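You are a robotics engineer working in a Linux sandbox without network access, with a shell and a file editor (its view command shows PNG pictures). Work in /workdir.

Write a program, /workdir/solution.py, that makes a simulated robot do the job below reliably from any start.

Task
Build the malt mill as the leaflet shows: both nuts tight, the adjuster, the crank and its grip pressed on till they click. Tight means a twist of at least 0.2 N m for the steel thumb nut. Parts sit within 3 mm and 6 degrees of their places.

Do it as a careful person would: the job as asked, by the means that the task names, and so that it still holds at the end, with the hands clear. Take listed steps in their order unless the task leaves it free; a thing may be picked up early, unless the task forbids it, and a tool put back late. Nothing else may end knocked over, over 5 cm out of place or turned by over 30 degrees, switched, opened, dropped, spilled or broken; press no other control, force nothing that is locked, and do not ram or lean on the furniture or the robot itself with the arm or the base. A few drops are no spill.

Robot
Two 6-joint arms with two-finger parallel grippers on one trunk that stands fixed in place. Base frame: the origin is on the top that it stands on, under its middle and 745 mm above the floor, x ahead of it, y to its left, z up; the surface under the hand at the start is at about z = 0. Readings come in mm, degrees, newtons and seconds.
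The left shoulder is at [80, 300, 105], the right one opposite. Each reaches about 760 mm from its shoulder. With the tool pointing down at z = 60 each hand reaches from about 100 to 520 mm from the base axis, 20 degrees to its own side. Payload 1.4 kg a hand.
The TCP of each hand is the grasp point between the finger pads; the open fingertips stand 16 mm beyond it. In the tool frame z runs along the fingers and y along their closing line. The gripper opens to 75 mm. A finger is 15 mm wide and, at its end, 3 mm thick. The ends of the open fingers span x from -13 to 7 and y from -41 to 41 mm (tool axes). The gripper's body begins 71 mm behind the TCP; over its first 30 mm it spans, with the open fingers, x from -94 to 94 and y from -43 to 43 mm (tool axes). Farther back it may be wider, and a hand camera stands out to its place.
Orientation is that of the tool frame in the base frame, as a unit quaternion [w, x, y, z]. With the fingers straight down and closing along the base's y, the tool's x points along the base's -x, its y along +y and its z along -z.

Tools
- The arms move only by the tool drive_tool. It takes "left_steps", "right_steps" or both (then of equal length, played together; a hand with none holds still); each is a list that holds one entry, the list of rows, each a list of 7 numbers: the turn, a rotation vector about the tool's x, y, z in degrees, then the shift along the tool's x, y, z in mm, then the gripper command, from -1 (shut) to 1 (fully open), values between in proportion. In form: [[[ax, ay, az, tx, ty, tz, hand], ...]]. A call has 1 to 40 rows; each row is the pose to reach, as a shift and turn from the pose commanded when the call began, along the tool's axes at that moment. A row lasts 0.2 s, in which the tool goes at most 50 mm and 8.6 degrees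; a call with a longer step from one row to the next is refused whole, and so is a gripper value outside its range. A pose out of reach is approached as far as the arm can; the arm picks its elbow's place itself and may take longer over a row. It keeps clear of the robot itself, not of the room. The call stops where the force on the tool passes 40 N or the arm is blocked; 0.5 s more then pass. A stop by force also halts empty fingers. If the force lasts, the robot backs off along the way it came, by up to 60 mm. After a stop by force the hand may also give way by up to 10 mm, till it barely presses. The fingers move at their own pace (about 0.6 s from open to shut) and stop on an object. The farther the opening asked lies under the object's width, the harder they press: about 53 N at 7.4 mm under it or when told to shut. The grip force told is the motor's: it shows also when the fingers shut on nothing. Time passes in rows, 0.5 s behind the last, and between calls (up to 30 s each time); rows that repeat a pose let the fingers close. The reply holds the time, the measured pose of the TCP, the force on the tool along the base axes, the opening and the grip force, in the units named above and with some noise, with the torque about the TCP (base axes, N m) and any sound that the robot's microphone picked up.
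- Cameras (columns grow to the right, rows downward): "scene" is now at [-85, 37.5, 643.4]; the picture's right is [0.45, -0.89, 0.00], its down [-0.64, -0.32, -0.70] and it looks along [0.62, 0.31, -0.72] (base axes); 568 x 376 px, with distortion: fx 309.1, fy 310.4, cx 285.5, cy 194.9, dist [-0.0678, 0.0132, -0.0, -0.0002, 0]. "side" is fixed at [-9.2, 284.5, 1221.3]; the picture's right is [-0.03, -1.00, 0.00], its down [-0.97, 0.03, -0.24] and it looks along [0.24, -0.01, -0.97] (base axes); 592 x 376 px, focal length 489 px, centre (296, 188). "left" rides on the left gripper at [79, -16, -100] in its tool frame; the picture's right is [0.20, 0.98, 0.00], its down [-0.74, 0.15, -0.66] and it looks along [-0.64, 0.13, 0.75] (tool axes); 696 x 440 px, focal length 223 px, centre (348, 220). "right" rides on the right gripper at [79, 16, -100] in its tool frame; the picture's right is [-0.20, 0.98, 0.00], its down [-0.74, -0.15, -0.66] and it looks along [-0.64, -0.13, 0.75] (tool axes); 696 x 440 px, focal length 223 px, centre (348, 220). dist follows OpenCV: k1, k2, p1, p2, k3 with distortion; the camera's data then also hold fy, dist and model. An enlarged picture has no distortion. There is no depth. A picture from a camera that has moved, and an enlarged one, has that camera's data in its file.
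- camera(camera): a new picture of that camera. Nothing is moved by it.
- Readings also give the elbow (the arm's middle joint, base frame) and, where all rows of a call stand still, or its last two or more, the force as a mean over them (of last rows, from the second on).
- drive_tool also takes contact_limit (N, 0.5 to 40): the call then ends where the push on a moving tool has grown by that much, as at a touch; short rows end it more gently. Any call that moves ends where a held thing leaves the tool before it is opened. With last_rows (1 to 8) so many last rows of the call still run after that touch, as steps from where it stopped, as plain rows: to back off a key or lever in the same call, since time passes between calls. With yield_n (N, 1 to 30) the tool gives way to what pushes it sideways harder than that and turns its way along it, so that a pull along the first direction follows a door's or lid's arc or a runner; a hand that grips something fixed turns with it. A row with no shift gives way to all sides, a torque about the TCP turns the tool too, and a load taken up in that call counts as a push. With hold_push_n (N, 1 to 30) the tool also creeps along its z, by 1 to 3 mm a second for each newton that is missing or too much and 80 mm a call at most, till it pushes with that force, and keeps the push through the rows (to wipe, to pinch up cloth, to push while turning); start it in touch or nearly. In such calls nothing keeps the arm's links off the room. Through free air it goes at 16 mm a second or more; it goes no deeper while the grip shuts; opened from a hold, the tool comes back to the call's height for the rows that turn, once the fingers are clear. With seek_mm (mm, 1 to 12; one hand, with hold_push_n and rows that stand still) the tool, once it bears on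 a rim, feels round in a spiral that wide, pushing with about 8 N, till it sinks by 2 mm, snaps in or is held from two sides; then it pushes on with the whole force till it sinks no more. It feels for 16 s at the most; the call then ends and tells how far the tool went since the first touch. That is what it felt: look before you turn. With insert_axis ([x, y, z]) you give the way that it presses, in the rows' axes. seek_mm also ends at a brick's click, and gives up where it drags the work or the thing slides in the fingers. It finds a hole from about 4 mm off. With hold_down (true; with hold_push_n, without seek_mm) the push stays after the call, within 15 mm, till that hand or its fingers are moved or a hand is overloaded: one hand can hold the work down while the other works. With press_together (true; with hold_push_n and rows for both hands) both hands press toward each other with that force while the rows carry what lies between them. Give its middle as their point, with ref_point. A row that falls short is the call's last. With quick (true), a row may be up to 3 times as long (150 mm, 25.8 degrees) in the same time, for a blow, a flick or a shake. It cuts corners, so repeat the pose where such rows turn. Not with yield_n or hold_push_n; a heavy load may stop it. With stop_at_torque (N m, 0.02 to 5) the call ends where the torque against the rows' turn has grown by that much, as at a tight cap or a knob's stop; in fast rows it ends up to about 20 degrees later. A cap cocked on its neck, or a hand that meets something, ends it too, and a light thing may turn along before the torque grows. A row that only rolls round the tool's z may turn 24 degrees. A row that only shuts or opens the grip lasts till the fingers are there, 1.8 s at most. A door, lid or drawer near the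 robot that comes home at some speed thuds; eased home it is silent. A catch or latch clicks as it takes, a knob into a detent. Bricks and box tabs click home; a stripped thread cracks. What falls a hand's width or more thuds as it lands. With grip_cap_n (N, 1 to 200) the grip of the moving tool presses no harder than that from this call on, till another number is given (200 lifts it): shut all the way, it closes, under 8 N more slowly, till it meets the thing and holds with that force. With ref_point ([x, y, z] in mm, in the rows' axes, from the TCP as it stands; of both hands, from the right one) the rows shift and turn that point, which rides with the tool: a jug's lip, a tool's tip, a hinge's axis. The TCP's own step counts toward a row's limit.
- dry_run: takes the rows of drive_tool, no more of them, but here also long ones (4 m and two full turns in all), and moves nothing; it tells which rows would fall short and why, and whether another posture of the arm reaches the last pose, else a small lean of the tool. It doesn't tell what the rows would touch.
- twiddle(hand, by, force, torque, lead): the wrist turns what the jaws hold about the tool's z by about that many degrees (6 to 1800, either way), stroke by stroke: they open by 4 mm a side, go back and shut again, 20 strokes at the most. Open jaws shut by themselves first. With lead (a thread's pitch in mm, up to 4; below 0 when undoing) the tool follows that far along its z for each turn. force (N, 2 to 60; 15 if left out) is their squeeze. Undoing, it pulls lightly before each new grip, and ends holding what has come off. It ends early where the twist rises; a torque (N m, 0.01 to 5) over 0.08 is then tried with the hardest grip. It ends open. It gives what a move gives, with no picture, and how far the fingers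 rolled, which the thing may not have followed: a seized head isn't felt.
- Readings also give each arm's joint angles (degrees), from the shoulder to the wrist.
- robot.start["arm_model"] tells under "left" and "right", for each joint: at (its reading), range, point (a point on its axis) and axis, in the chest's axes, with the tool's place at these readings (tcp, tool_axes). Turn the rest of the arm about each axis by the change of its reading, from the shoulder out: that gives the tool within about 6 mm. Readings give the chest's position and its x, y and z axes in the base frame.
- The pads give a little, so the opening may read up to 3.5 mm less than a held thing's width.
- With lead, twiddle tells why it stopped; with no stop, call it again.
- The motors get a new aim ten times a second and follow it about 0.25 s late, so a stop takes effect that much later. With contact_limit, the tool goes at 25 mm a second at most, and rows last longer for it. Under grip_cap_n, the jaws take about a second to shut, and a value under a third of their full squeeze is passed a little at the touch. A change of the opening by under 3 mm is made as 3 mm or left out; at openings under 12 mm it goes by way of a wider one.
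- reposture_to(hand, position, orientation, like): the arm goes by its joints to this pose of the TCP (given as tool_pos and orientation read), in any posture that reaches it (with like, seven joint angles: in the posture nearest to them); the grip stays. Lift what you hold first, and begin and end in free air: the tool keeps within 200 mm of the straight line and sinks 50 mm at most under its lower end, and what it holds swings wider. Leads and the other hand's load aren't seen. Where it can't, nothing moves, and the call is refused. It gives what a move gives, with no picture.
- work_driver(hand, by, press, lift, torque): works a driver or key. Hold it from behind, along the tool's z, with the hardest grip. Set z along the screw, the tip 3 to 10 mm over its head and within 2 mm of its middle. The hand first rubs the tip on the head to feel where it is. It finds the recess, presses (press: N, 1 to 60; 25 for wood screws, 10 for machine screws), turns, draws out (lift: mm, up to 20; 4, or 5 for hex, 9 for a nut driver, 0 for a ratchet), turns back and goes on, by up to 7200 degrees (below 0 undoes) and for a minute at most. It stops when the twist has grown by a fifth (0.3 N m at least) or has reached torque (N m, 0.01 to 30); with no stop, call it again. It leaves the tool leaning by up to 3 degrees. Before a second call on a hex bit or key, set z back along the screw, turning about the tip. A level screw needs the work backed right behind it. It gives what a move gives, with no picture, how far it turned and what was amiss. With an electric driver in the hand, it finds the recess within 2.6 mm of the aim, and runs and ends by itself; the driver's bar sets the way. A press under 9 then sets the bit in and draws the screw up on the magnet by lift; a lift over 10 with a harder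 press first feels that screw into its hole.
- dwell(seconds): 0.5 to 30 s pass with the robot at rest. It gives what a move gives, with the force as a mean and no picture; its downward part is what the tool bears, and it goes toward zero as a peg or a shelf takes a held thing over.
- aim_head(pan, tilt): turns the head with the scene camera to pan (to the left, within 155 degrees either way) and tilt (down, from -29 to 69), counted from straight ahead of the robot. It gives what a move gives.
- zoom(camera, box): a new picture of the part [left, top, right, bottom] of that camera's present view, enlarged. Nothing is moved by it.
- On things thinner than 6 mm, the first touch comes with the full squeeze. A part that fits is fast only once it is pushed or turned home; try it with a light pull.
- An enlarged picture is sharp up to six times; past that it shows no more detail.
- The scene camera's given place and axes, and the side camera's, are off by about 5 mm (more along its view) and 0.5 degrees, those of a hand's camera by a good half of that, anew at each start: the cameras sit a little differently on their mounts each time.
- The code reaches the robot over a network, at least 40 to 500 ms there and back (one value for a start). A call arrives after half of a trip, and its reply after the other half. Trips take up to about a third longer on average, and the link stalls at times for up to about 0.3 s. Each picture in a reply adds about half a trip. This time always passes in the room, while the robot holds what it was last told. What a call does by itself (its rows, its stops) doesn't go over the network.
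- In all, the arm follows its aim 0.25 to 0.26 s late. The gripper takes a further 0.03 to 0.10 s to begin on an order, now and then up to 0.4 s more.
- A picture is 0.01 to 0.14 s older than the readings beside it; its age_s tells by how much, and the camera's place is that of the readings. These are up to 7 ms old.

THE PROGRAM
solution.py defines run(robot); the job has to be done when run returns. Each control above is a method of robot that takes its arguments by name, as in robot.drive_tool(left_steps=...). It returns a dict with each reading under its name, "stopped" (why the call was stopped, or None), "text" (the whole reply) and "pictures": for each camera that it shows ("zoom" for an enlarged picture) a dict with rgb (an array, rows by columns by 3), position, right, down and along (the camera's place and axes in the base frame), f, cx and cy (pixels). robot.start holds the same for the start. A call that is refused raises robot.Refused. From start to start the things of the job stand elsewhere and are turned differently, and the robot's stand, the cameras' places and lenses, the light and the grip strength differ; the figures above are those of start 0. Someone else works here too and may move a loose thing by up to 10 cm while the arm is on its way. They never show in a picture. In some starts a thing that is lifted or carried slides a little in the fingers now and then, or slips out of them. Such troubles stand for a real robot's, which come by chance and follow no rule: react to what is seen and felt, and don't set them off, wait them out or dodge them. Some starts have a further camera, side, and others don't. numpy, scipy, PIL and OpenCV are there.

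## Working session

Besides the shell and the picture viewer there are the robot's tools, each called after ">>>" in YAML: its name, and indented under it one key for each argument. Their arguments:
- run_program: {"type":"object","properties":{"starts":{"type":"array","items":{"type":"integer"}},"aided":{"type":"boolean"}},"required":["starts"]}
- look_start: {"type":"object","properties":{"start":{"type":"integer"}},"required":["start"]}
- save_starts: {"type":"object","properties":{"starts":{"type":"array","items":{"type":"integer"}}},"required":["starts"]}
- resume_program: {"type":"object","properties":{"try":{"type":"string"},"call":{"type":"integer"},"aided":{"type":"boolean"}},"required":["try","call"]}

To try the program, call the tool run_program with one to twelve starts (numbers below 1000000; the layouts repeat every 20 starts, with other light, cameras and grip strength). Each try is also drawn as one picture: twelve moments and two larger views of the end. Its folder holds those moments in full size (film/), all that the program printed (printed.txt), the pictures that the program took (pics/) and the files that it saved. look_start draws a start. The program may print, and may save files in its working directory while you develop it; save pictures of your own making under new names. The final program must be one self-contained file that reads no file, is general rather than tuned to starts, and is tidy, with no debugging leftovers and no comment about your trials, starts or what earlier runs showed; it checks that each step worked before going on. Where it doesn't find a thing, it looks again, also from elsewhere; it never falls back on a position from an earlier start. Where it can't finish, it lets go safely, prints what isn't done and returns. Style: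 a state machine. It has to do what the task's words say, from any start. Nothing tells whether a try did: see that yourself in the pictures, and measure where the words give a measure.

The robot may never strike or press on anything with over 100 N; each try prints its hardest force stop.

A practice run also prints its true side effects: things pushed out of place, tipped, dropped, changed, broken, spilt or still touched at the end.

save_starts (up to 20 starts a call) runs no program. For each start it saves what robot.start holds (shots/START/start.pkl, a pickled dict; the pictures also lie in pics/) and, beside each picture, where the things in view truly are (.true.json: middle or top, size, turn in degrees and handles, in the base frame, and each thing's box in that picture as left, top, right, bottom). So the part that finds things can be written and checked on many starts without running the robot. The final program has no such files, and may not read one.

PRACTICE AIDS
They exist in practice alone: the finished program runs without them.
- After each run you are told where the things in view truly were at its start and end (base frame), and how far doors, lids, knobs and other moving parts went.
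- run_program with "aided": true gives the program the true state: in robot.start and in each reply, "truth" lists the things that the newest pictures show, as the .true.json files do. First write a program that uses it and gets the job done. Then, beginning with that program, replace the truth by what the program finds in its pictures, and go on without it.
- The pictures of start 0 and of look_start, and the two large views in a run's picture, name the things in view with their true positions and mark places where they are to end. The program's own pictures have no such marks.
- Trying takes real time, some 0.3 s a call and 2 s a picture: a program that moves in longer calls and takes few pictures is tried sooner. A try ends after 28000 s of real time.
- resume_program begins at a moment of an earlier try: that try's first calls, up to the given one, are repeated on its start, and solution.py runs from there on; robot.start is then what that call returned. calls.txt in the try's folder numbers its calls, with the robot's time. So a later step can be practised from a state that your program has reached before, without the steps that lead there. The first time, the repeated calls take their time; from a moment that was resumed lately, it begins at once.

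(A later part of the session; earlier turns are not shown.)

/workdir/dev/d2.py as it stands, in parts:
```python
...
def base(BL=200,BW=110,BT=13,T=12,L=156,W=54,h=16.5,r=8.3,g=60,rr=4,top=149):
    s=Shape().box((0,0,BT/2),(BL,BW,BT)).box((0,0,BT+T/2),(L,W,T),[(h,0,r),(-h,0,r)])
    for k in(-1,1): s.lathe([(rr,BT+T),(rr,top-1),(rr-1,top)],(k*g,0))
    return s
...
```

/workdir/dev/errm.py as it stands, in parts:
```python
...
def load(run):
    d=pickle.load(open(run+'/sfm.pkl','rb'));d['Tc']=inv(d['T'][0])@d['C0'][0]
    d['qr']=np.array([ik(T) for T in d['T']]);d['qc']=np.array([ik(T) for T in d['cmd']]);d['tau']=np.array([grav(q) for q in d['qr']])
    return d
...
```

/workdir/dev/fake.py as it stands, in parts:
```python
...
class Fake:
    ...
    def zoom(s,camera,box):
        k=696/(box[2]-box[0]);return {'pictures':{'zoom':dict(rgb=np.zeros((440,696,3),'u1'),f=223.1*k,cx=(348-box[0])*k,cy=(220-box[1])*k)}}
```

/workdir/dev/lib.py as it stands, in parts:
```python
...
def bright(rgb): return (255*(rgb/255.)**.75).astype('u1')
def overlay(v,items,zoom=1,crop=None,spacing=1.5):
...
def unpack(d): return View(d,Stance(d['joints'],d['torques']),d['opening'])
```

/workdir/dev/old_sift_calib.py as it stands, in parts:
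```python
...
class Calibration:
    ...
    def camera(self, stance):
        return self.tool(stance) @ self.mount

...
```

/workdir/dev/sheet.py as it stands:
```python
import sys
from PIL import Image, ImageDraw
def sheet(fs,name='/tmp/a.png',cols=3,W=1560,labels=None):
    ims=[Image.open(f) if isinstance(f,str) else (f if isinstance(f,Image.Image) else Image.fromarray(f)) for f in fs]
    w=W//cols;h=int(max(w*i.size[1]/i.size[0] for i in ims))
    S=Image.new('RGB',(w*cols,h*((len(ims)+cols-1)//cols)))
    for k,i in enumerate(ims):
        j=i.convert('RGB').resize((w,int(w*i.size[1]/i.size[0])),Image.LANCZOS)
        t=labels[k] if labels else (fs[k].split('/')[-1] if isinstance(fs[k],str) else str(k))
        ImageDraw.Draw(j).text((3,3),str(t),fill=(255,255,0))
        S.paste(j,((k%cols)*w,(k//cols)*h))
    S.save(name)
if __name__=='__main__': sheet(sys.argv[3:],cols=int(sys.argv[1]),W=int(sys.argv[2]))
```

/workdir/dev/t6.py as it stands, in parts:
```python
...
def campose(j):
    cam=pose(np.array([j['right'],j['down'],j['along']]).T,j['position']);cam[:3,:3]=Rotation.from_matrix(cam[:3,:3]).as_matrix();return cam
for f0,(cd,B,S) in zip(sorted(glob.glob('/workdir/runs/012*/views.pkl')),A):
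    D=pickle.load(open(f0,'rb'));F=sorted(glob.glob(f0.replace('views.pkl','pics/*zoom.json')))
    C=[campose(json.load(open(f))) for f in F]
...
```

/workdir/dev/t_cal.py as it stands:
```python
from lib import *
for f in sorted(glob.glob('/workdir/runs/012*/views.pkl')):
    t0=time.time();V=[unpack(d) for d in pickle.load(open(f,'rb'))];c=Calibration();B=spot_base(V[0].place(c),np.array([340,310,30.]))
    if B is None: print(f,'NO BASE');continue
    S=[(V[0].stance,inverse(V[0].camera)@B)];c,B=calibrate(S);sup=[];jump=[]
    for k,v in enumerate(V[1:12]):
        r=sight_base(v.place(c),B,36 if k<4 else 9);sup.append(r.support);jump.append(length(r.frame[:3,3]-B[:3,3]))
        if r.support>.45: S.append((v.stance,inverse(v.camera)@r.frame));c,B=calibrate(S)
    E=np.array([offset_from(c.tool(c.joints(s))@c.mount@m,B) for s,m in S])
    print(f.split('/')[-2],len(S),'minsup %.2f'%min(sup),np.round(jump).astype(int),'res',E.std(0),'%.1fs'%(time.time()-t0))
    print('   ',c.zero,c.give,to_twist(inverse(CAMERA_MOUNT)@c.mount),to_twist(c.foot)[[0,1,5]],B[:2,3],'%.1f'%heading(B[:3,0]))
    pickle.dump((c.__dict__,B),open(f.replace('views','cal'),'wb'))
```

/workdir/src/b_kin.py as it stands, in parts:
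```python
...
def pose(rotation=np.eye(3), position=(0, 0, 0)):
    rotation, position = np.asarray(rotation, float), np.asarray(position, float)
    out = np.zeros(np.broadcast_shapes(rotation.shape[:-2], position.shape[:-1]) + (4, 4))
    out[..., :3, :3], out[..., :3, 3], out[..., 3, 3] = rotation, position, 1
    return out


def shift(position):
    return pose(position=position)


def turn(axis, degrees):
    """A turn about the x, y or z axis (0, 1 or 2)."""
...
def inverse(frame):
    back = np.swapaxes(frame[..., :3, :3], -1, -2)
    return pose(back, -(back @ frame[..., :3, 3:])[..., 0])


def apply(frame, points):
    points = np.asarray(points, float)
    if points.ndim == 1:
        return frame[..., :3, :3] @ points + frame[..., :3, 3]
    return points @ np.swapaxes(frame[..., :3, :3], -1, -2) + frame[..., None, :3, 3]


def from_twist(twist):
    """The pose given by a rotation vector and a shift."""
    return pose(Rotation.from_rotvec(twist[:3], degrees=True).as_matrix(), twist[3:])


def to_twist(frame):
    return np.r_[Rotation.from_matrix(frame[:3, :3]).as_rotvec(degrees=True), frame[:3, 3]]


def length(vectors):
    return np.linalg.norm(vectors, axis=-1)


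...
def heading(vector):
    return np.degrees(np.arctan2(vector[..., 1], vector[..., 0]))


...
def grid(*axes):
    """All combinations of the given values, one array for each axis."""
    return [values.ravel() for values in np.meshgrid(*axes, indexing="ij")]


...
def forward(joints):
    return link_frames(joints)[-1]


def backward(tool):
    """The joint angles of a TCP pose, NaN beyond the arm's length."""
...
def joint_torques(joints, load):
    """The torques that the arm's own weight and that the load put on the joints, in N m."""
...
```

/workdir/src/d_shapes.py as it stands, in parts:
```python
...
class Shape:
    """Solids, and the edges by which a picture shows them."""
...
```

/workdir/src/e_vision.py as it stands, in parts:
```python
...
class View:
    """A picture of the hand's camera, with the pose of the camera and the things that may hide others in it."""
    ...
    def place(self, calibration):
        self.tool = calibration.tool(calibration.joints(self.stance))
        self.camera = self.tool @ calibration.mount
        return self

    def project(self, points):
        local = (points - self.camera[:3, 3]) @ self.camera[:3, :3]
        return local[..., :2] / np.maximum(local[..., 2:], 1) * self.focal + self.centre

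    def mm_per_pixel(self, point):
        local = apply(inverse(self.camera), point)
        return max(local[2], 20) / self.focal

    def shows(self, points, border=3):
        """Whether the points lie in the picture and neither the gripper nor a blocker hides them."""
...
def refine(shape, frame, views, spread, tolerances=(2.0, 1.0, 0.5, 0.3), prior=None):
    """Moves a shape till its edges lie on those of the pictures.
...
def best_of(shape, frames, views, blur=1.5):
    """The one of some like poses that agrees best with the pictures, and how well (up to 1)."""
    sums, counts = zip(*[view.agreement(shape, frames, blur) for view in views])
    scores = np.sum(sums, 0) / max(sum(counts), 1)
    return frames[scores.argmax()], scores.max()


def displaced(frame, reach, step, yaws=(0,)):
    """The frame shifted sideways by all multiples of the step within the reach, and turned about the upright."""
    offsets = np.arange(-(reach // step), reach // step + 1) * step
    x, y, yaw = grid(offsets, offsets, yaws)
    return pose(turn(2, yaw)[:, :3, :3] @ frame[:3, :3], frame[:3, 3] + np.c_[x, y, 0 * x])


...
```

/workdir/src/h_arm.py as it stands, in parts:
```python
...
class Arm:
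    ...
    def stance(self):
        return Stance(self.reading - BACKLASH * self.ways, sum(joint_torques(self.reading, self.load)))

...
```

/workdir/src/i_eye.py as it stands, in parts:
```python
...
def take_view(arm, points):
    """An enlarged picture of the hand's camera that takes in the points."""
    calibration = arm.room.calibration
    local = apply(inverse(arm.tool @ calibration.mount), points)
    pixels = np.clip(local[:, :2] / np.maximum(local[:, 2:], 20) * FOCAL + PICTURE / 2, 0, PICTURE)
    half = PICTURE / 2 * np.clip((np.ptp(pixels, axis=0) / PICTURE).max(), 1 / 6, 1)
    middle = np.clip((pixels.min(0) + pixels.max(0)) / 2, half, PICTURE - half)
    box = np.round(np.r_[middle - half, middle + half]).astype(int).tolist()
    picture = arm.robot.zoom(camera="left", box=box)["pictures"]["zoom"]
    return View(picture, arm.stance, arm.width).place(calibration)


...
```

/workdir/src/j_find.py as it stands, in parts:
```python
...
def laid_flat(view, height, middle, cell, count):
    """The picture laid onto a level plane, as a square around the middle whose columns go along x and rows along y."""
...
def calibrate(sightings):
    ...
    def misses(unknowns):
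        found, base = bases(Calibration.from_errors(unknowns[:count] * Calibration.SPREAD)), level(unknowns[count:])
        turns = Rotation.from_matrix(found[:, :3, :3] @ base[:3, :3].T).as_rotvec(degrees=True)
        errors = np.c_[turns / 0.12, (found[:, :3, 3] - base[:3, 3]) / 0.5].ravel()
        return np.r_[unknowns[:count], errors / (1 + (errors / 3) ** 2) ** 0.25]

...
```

```bash
cd /workdir && cat > src/c_calib.py <<'E'


# ---------------------------------------------------------------- where the hand and its camera truly are

CAMERA_MOUNT = pose(Rotation.from_matrix([[0.202, -0.739, -0.643], [0.979, 0.152, 0.133], [0, -0.656, 0.755]])
                    .as_matrix(), [78.7, -16.3, -100.1])
FOCAL, PICTURE = 223.1, np.array([696, 440])
BACKLASH = np.array([0.1, 0, 0, 0, 0, 0])
MOTOR_GIVE = np.degrees(1 / np.array([80, 80, 80, 10, 10, 10]))  # degrees for each N m, which the readings show

# What the readings miss, joint by joint: an offset, a give under torque, a play and an error of scale.
USUAL_ERRORS = np.array([[0, 0, 0, 0, 0, 0], [0, 0.03, 0.015, 0.28, 0.6, 0.6], [0, 0.17, 0, 0.05, 0.15, 0], [0] * 6])
ERROR_SPREAD = np.array([[0, 2, 2, 2.5, 2, 3], [0, 0.015, 0.02, 0.08, 0.3, 0], [0, 0.1, 0, 0.1, 0.2, 0],
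                         [0.3, 0.2, 0.2, 0.2, 0.3, 0.15]])
PLAY_TORQUE = np.array([0.25, 0.25, 0.25, 0.05, 0.05, 0.05])
HOME = np.array([0.0, 10, 80, 65, 90, 0])


@dataclass
class Stance:
    """What the true pose of the hand follows from: the joint readings and the torques on the joints."""
    joints: np.ndarray
    torques: np.ndarray


@dataclass
class Calibration:
    """The errors of the joints, the place of the camera on the hand and that of the arm on the table."""
    errors: np.ndarray = field(default_factory=USUAL_ERRORS.copy)
    mount: np.ndarray = field(default_factory=CAMERA_MOUNT.copy)
    foot: np.ndarray = field(default_factory=lambda: np.eye(4))

    SPREAD = np.r_[ERROR_SPREAD.ravel(), 0.3, 0.3, 0.3, 2.5, 2.5, 5, 0.7, 1, 4]

    @classmethod
    def from_deviations(cls, deviations):
        errors, mount, foot = np.split(deviations * cls.SPREAD, [24, 30])
        return cls(USUAL_ERRORS + errors.reshape(4, 6), CAMERA_MOUNT @ from_twist(mount),
                   from_twist([*foot[:2], 0, 0, 0, foot[2]]))

    def error(self, joints, torques):
        offset, give, play, scale = self.errors
        return offset + give * torques + play * np.tanh(torques / PLAY_TORQUE) + scale * np.radians(joints - HOME)

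    def joints(self, stance):
        return stance.joints + self.error(stance.joints, stance.torques)

    def tool(self, joints):
        return self.foot @ forward(joints)

    def solve(self, tool):
        return backward(inverse(self.foot) @ tool)

    def command(self, joints, load):
        """What the motors must be told so that the joints truly stand there and bear the load."""
        reading = joints - self.errors[0]
        own, outer = joint_torques(reading, load)
        return joints - self.error(reading, own + outer) - MOTOR_GIVE * outer
E
python - <<'E'
p='/workdir/src/j_find.py';s=open(p).read()
s=s.replace("Calibration.from_errors(unknowns[:count] * Calibration.SPREAD)","Calibration.from_deviations(unknowns[:count])")
s=s.replace("turns / 0.12, (found[:, :3, 3] - base[:3, 3]) / 0.5","turns / 0.1, (found[:, :3, 3] - base[:3, 3]) / 0.4")
open(p,'w').write(s)
p='/workdir/src/i_eye.py';s=open(p).read()
s=s.replace("""    return View(picture, arm.stance, arm.width).place(calibration)
""","""    axes = Rotation.from_matrix(np.c_[picture["right"], picture["down"], picture["along"]]).as_matrix()
    arm.reading = backward(pose(axes @ CAMERA_MOUNT[:3, :3].T, arm.reply["left_tool_pos"]))
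    return View(picture, arm.stance, arm.width).place(calibration)
""")
open(p,'w').write(s)
E
cd dev && python - <<'E'
# re-derive stances of the stored views from the pictures' camera poses
from lib import *
def campose(j):
    cam=pose(np.array([j['right'],j['down'],j['along']]).T,j['position']);cam[:3,:3]=Rotation.from_matrix(cam[:3,:3]).as_matrix();return cam
for f0 in sorted(glob.glob('/workdir/runs/012*/views.pkl')):
    D=pickle.load(open(f0,'rb'));C=np.array([campose(json.load(open(f))) for f in sorted(glob.glob(f0.replace('views.pkl','pics/*zoom.json')))])
    T=np.array([forward(d['joints']+BACKLASH*d['ways']) for d in D]);off=np.median((C-T@CAMERA_MOUNT)[:,:3,3],0)
    for d,c in zip(D,C): d['joints']=backward(shift(-off)@c@inverse(CAMERA_MOUNT))-BACKLASH*d['ways']
    pickle.dump(D,open(f0,'wb'))
E
sed -i 's/c.zero,c.give,/c.errors[0],c.errors[2,[1,3,4]],c.errors[1,1:5],/' t_cal.py; python t_cal.py
```

```text
012_start0 12 minsup 0.52 [1 0 2 2 6 2 1 1 1 2 2] res [0.21 0.08 0.16 0.75 0.38 0.83] 3.0s
    [ 0.    0.42 -0.65 -2.56  0.34  2.08] [0.32 0.12 0.35] [0.03 0.02 0.23 0.63] [-0.1  -0.17 -0.18 -0.    0.86  6.05] [-0.19 -1.18 -0.59] [325.51 319.35] 90.4
012_start12 12 minsup 0.60 [4 6 1 3 1 1 1 1 1 1 1] res [0.07 0.06 0.09 0.25 0.23 0.35] 2.6s
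    [ 0.    0.07  0.06  3.62 -1.06 -0.29] [0.17 0.09 0.27] [0.03 0.02 0.33 0.58] [ 0.12 -0.18  0.02 -3.83 -1.64 -7.48] [-0.28 -0.88 -3.51] [248.3  318.86] 89.5
012_start22 12 minsup 0.56 [6 2 4 2 1 2 2 4 1 1 1] res [0.14 0.15 0.1  0.64 0.55 0.76] 2.8s
    [ 0.    0.29 -0.09  3.81  2.38 -2.3 ] [0.15 0.05 0.21] [0.03 0.02 0.31 0.54] [-0.01 -0.06  0.05 -1.61  1.7  -0.97] [-0.31 -0.95 -3.33] [298.13 326.7 ] 90.6
012_start29 12 minsup 0.56 [8 3 4 2 2 2 1 1 1 0 1] res [0.75 0.05 0.05 0.23 0.38 0.71] 3.1s
    [ 0.   -0.28  0.14  1.44  1.56  4.53] [0.11 0.05 0.14] [0.02 0.01 0.32 0.47] [-0.07  0.09  0.05 -0.81 -1.49  0.71] [ 0.08 -0.51 -3.05] [308.54 320.07] 90.4
012_start3 12 minsup 0.49 [5 3 1 1 1 1 1 1 1 0 1] res [0.06 0.08 0.07 0.14 0.37 0.19] 2.2s
    [ 0.    0.42  0.2   0.36 -1.22 -1.76] [0.11 0.05 0.09] [0.03 0.01 0.28 0.73] [-0.14 -0.25 -0.13 -1.68  0.23  6.14] [ 0.04 -1.07 -2.92] [310.43 318.18] 89.9
012_start38 12 minsup 0.54 [9 1 2 1 2 4 1 2 1 2 1] res [0.08 0.1  0.09 0.39 0.42 0.58] 2.4s
    [ 0.   -0.11 -0.09 -1.98 -3.1  -3.01] [0.22 0.13 0.27] [0.03 0.02 0.32 0.48] [-0.19  0.1   0.14 -0.29 -0.98 -0.82] [ 0.01 -0.69 -0.24] [321.94 314.77] 89.1
012_start45 12 minsup 0.53 [2 5 1 1 1 0 1 3 1 0 1] res [0.08 0.06 0.08 0.2  0.37 0.35] 2.3s
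    [ 0.   -0.24 -0.23 -1.04  0.56 -0.01] [0.21 0.07 0.15] [0.03 0.02 0.29 0.59] [-0.06 -0.31 -0.1  -4.01  0.66  0.99] [-0.2  -0.59 -0.98] [319.48 321.65] 90.2
012_start57 12 minsup 0.51 [8 3 3 1 2 2 1 0 1 1 1] res [0.09 0.06 0.05 0.29 0.26 0.27] 2.4s
    [ 0.   -0.07  0.2  -1.86  0.45  5.65] [0.26 0.08 0.18] [0.03 0.02 0.29 0.58] [ 0.06  0.09 -0.1   2.51 -0.65  8.14] [-0.12 -0.73  1.2 ] [320.49 317.11] 90.1
012_start66 12 minsup 0.55 [2 2 3 1 1 2 1 1 0 1 2] res [0.06 0.09 0.08 0.23 0.28 0.47] 2.6s
    [ 0.    0.01  0.48  0.99  1.58 -1.89] [0.12 0.07 0.15] [0.02 0.01 0.31 0.67] [-0.06 -0.04  0.02 -0.61  0.62 -6.06] [ 0.02 -0.73 -0.96] [307.76 324.74] 90.6
012_start8 12 minsup 0.48 [6 1 1 1 0 1 1 0 1 0 0] res [0.06 0.08 0.07 0.16 0.23 0.24] 2.1s
    [ 0.    0.07  0.23  0.64  0.09 -1.18] [0.11 0.05 0.14] [0.03 0.02 0.3  0.55] [ 0.32 -0.2  -0.23  1.7   0.51  2.15] [ 0.08 -0.76 -2.51] [310.59 320.72] 90.2
```

```bash
cd /workdir/dev && cat >> lib.py <<'E'
def survey_data(s,run='012'):
    f=f'/workdir/runs/{run}_start{s}/views.pkl';cd,B=pickle.load(open(f.replace('views','cal'),'rb'));c=Calibration(**cd)
    return [unpack(d).place(c) for d in pickle.load(open(f,'rb'))],c,B
STARTS=(0,22,3,45,66,8,29,12,57,38)
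E
cat > t7.py <<'E'
from lib import *
out=[]
for s in (8,12):
    V,c,B=survey_data(s);mid=B[:3,3]+[0,30,0];N=800;acc=[];best=np.full((N,N),1e9);img=np.zeros((N,N,3))
    for v in V[12:]:
        flat,corner=laid_flat(v,12,mid,1.5,N);x,y=np.meshgrid(np.arange(N),np.arange(N));P=np.stack([corner[0]+1.5*x,corner[1]+1.5*y,12+0*x],-1)
        d=length(P[...,:2]-v.camera[:2,3]);ok=~np.isnan(flat[...,0]);ok[ok]=v.shows(P[ok]);m=ok&(d<best);best[m]=d[m];img[m]=flat[m]
    out.append(bright(img.astype('u1'))[:,130:700].transpose(1,0,2)[::-1,::-1])
cv2.imwrite('/tmp/a.png',cv2.resize(np.hstack(out),None,fx=1.1,fy=1.1)[...,::-1])
E
python t7.py
```

```text
(no output)
```

View /tmp/a.png

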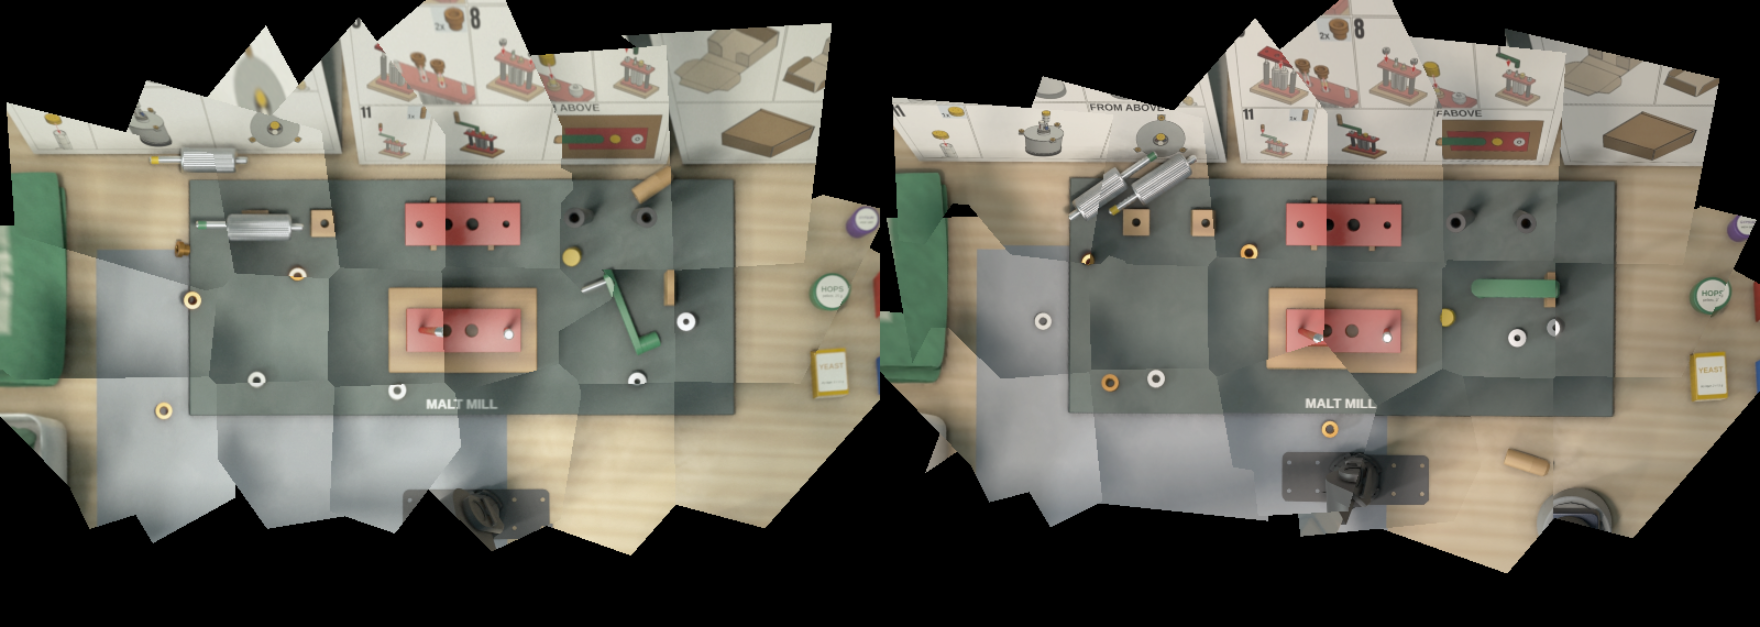

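```bash
cd /workdir/dev && cat > t8.py <<'E'
from lib import *
ims=[]
for s in (8,12,57,3,45):
    V,c,B=survey_data(s);mat=Shape().box((0,0,6),(320,740,12));g=shift([*(B[:2,3]+[50,0]),0])@turn(2,heading(B[:3,0])-90)
    g=best_of(mat,displaced(g,16,2),V[12:],2)[0];r=refine(mat,g,V[12:],[.01,.01,2,9,9,.1],(3,2,1,.6));M=r.frame
    print(s,'mat %.2f'%r.support,to_twist(M),'base',to_twist(inverse(M)@B@turn(2,-90))[2:])
    o=[]
    for sh,p in [(Shape().box((0,0,9),(34,34,18),[(0,0,5.5)]),(100,280,12)),(Shape().box((0,0,9),(34,34,18),[(0,0,5.5)]),(100,190,12)),(Shape().box((0,0,11.5),(42,15,23)),(8,-280,12)),(Shape().box((0,0,5),(66,8,10)),(100,38,12)),(Shape().box((0,0,5),(66,8,10)),(100,-38,12)),(PLATE.shape,(100,0,22))]:
        f=M@shift(p)@turn(2,90*(sh is PLATE.shape));f=best_of(sh,displaced(f,6,1),V,1)[0];r=refine(sh,f,V,[.01,.01,1,3,3,3]);o.append((round(float(r.support),2),(inverse(M)@r.frame)[:3,3].round(1).tolist()))
    print('  ',o)
    for y0 in (440,0,-420):
        res=[]
        for x0 in range(160,230,5):
            for lean in range(0,44,4):
                y,h=grid(np.arange(-100,100,4.)+y0,np.arange(10,90,4.));P=apply(M,np.c_[x0+h*np.tan(np.radians(lean)),y,h]);S=[]
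                for v in V:
                    if not hasattr(v,'ok'): v.ok={}
                    if y0 not in v.ok: v.ok[y0]=v.shows(P[::20]+[30,0,0]).mean()>.85
                    if v.ok[y0]: a=cv2.remap(v.smooth[...,1],v.project(P).astype('f4')[None],None,cv2.INTER_LINEAR)[0];S.append((a-a.mean())/(a.std()+1e-6))
                if len(S)>1: res.append((np.corrcoef(S)[np.triu_indices(len(S),1)].mean().round(2).item(),x0,lean,len(S)))
        print('   leaflet',y0,sorted(res)[::-1][:3])
E
python t8.py
```

```text
8 mat 0.51 [  0.04   0.01   0.02 355.62 320.86  -1.06] base [  0.18 -45.04  -0.1   42.06]
   [(0.3, [100.3, 281.0, 12.0]), (0.55, [99.8, 190.5, 11.9]), (0.41, [10.8, -283.6, 12.0]), (0.15, [98.3, 40.2, 11.8]), (0.14, [98.7, -40.0, 11.3]), (0.56, [100.0, 0.1, 22.2])]
   leaflet 440 []
   leaflet 0 [(0.64, 185, 24, 8), (0.63, 195, 12, 8), (0.63, 190, 20, 8)]
   leaflet -420 []
12 mat 0.54 [ -0.03  -0.01  -0.49 293.28 318.89  -1.06] base [  0.04 -44.97  -0.43  42.07]
   [(0.55, [99.9, 280.4, 12.4]), (0.62, [100.1, 190.1, 12.2]), (0.24, [9.9, -283.5, 13.1]), (0.14, [98.8, 39.7, 11.7]), (0.15, [99.1, -40.6, 11.2]), (0.6, [100.2, -0.2, 22.3])]
   leaflet 440 []
   leaflet 0 [(0.49, 200, 4, 7), (0.49, 195, 12, 7), (0.49, 195, 8, 7)]
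   leaflet -420 []
57 mat 0.46 [ -0.    -0.01   0.08 365.09 317.54  -0.56] base [  0.01 -44.6   -0.36  41.56]
   [(0.65, [100.2, 280.4, 12.1]), (0.62, [100.4, 190.4, 11.8]), (0.45, [10.8, -283.8, 11.8]), (0.18, [99.0, 39.7, 11.4]), (0.16, [98.8, -40.3, 11.8]), (0.55, [100.6, -10.3, 21.6])]
   leaflet 440 []
   leaflet 0 [(0.51, 200, 4, 8), (0.51, 195, 12, 8), (0.51, 195, 8, 8)]
   leaflet -420 []
3 mat 0.47 [  0.01  -0.02  -0.31 355.27 318.26  -0.74] base [  0.21 -44.83  -0.32  41.75]
   [(0.46, [100.7, 281.0, 11.5]), (0.45, [100.6, 190.6, 11.4]), (0.21, [11.2, -283.8, 11.9]), (0.15, [99.2, 40.2, 10.8]), (0.15, [99.2, -40.1, 11.1]), (0.59, [100.7, 0.0, 21.5])]
   leaflet 440 []
   leaflet 0 [(0.63, 190, 20, 8), (0.63, 185, 28, 8), (0.63, 185, 24, 8)]
   leaflet -420 []
45 mat 0.48 [  0.01  -0.01   0.18 364.03 321.74  -0.3 ] base [  0.05 -44.55   0.06  41.31]
   [(0.55, [100.3, 280.9, 11.6]), (0.57, [100.6, 190.5, 11.1]), (0.44, [11.1, -283.8, 11.5]), (0.16, [99.2, 40.2, 10.7]), (0.15, [99.4, -39.9, 10.4]), (0.64, [100.7, 0.1, 21.3])]
   leaflet 440 [(nan, 225, 40, 2), (nan, 225, 36, 2), (nan, 225, 32, 2)]
   leaflet 0 [(0.67, 200, 4, 9), (0.67, 200, 0, 9), (0.66, 205, 0, 9)]
   leaflet -420 []
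numpy/lib/_function_base_impl.py:3065: RuntimeWarning: invalid value encountered in divide
  c /= stddev[:, None]
numpy/lib/_function_base_impl.py:3066: RuntimeWarning: invalid value encountered in divide
  c /= stddev[None, :]
```

```bash
cd /workdir/dev && cat > t9.py <<'E'
from lib import *
ims=[]
for s in (8,57,45):
    V,c,B=survey_data(s);M=shift([45,0,-41.7]);M=B@turn(2,-90)@M
    for y0,w in ((400,150),(-60,180),(-400,100)):
        res=[]
        y,h=grid(np.arange(-w,w,5.)+y0,np.arange(12,200,5.));P0=apply(M,np.c_[195+h*.25,y,h]);OK=[v.shows(P0,25) for v in V]
        for x0 in range(170,215,2):
            for lean in range(0,30,2):
                P=apply(M,np.c_[x0+h*np.tan(np.radians(lean)),y,h]);S=[]
                for v,ok in zip(V,OK):
                    if ok.sum()>200:
                        if not hasattr(v,'hp'): g=v.smooth[...,1];v.hp=np.tanh((cv2.GaussianBlur(g,(0,0),1.5)-cv2.GaussianBlur(g,(0,0),8))/15)
                        S.append(cv2.remap(v.hp,v.project(P).astype('f4')[None],None,cv2.INTER_LINEAR)[0]*ok)
                if len(S)>1: S=np.array(S);res.append((round(float(((S.sum(0)**2).sum()-(S**2).sum())/(S**2).sum()),2),x0,lean,len(S)))
        print(s,'leaflet',y0,sorted(res)[::-1][:4])
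    rest=Shape().box((0,0,11.5),(42,15,23))
    for v in V:
        p=apply(M,[[10,-283,25]])
        if s==8 and v.shows(p,30)[0] and v.mm_per_pixel(p[0])<.9: ims.append(overlay(v,[(rest,M@shift([10,-283,12]))],4,2.))
sheet(ims[:4],cols=4)
E
python t9.py
```

```text
8 leaflet 400 [(0.37, 198, 28, 3), (0.36, 204, 4, 3), (0.35, 208, 0, 3), (0.35, 204, 6, 3)]
8 leaflet -60 [(3.89, 184, 28, 11), (3.89, 182, 28, 11), (3.73, 180, 28, 11), (3.7, 186, 28, 11)]
8 leaflet -400 []
57 leaflet 400 [(0.47, 182, 28, 2), (0.42, 184, 26, 2), (0.38, 186, 24, 2), (0.38, 182, 26, 2)]
57 leaflet -60 [(4.04, 182, 28, 11), (4.02, 184, 28, 11), (3.85, 180, 28, 11), (3.83, 186, 26, 11)]
57 leaflet -400 []
45 leaflet 400 [(0.28, 190, 28, 3), (0.27, 192, 26, 3), (0.27, 190, 26, 3), (0.26, 188, 28, 3)]
45 leaflet -60 [(4.38, 184, 28, 12), (4.36, 182, 28, 12), (4.23, 186, 28, 12), (4.13, 186, 26, 12)]
45 leaflet -400 []
```

View /tmp/a.png

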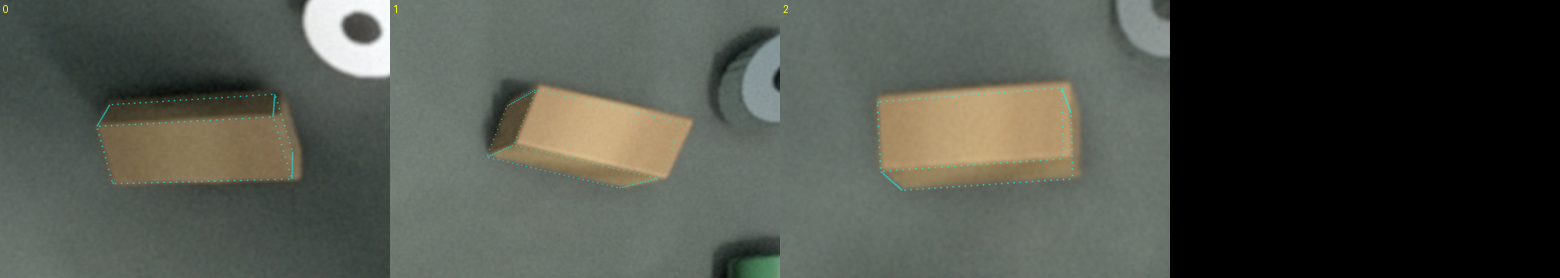

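```bash
cd /workdir/dev && sed -i 's/range(170,215,2)/range(170,205,2)/; s/range(0,30,2)/range(22,44,2)/; s/((400,150),(-60,180),(-400,100))/((330,150),(-60,180))/; s/ok.sum()>200/ok.sum()>100/' t9.py && python t9.py
```

```text
8 leaflet 330 [(0.86, 198, 26, 5), (0.86, 198, 24, 5), (0.85, 200, 22, 5), (0.84, 194, 30, 5)]
8 leaflet -60 [(3.99, 180, 30, 11), (3.96, 176, 32, 11), (3.93, 178, 32, 11), (3.93, 178, 30, 11)]
57 leaflet 330 [(0.72, 176, 32, 4), (0.69, 182, 28, 4), (0.69, 176, 34, 4), (0.69, 174, 36, 4)]
57 leaflet -60 [(4.53, 180, 30, 13), (4.51, 182, 30, 13), (4.5, 178, 32, 13), (4.5, 176, 32, 13)]
45 leaflet 330 [(0.58, 188, 32, 5), (0.57, 190, 28, 5), (0.57, 188, 30, 5), (0.54, 190, 30, 5)]
45 leaflet -60 [(4.65, 182, 30, 14), (4.59, 180, 30, 14), (4.57, 178, 32, 14), (4.56, 176, 32, 14)]
```

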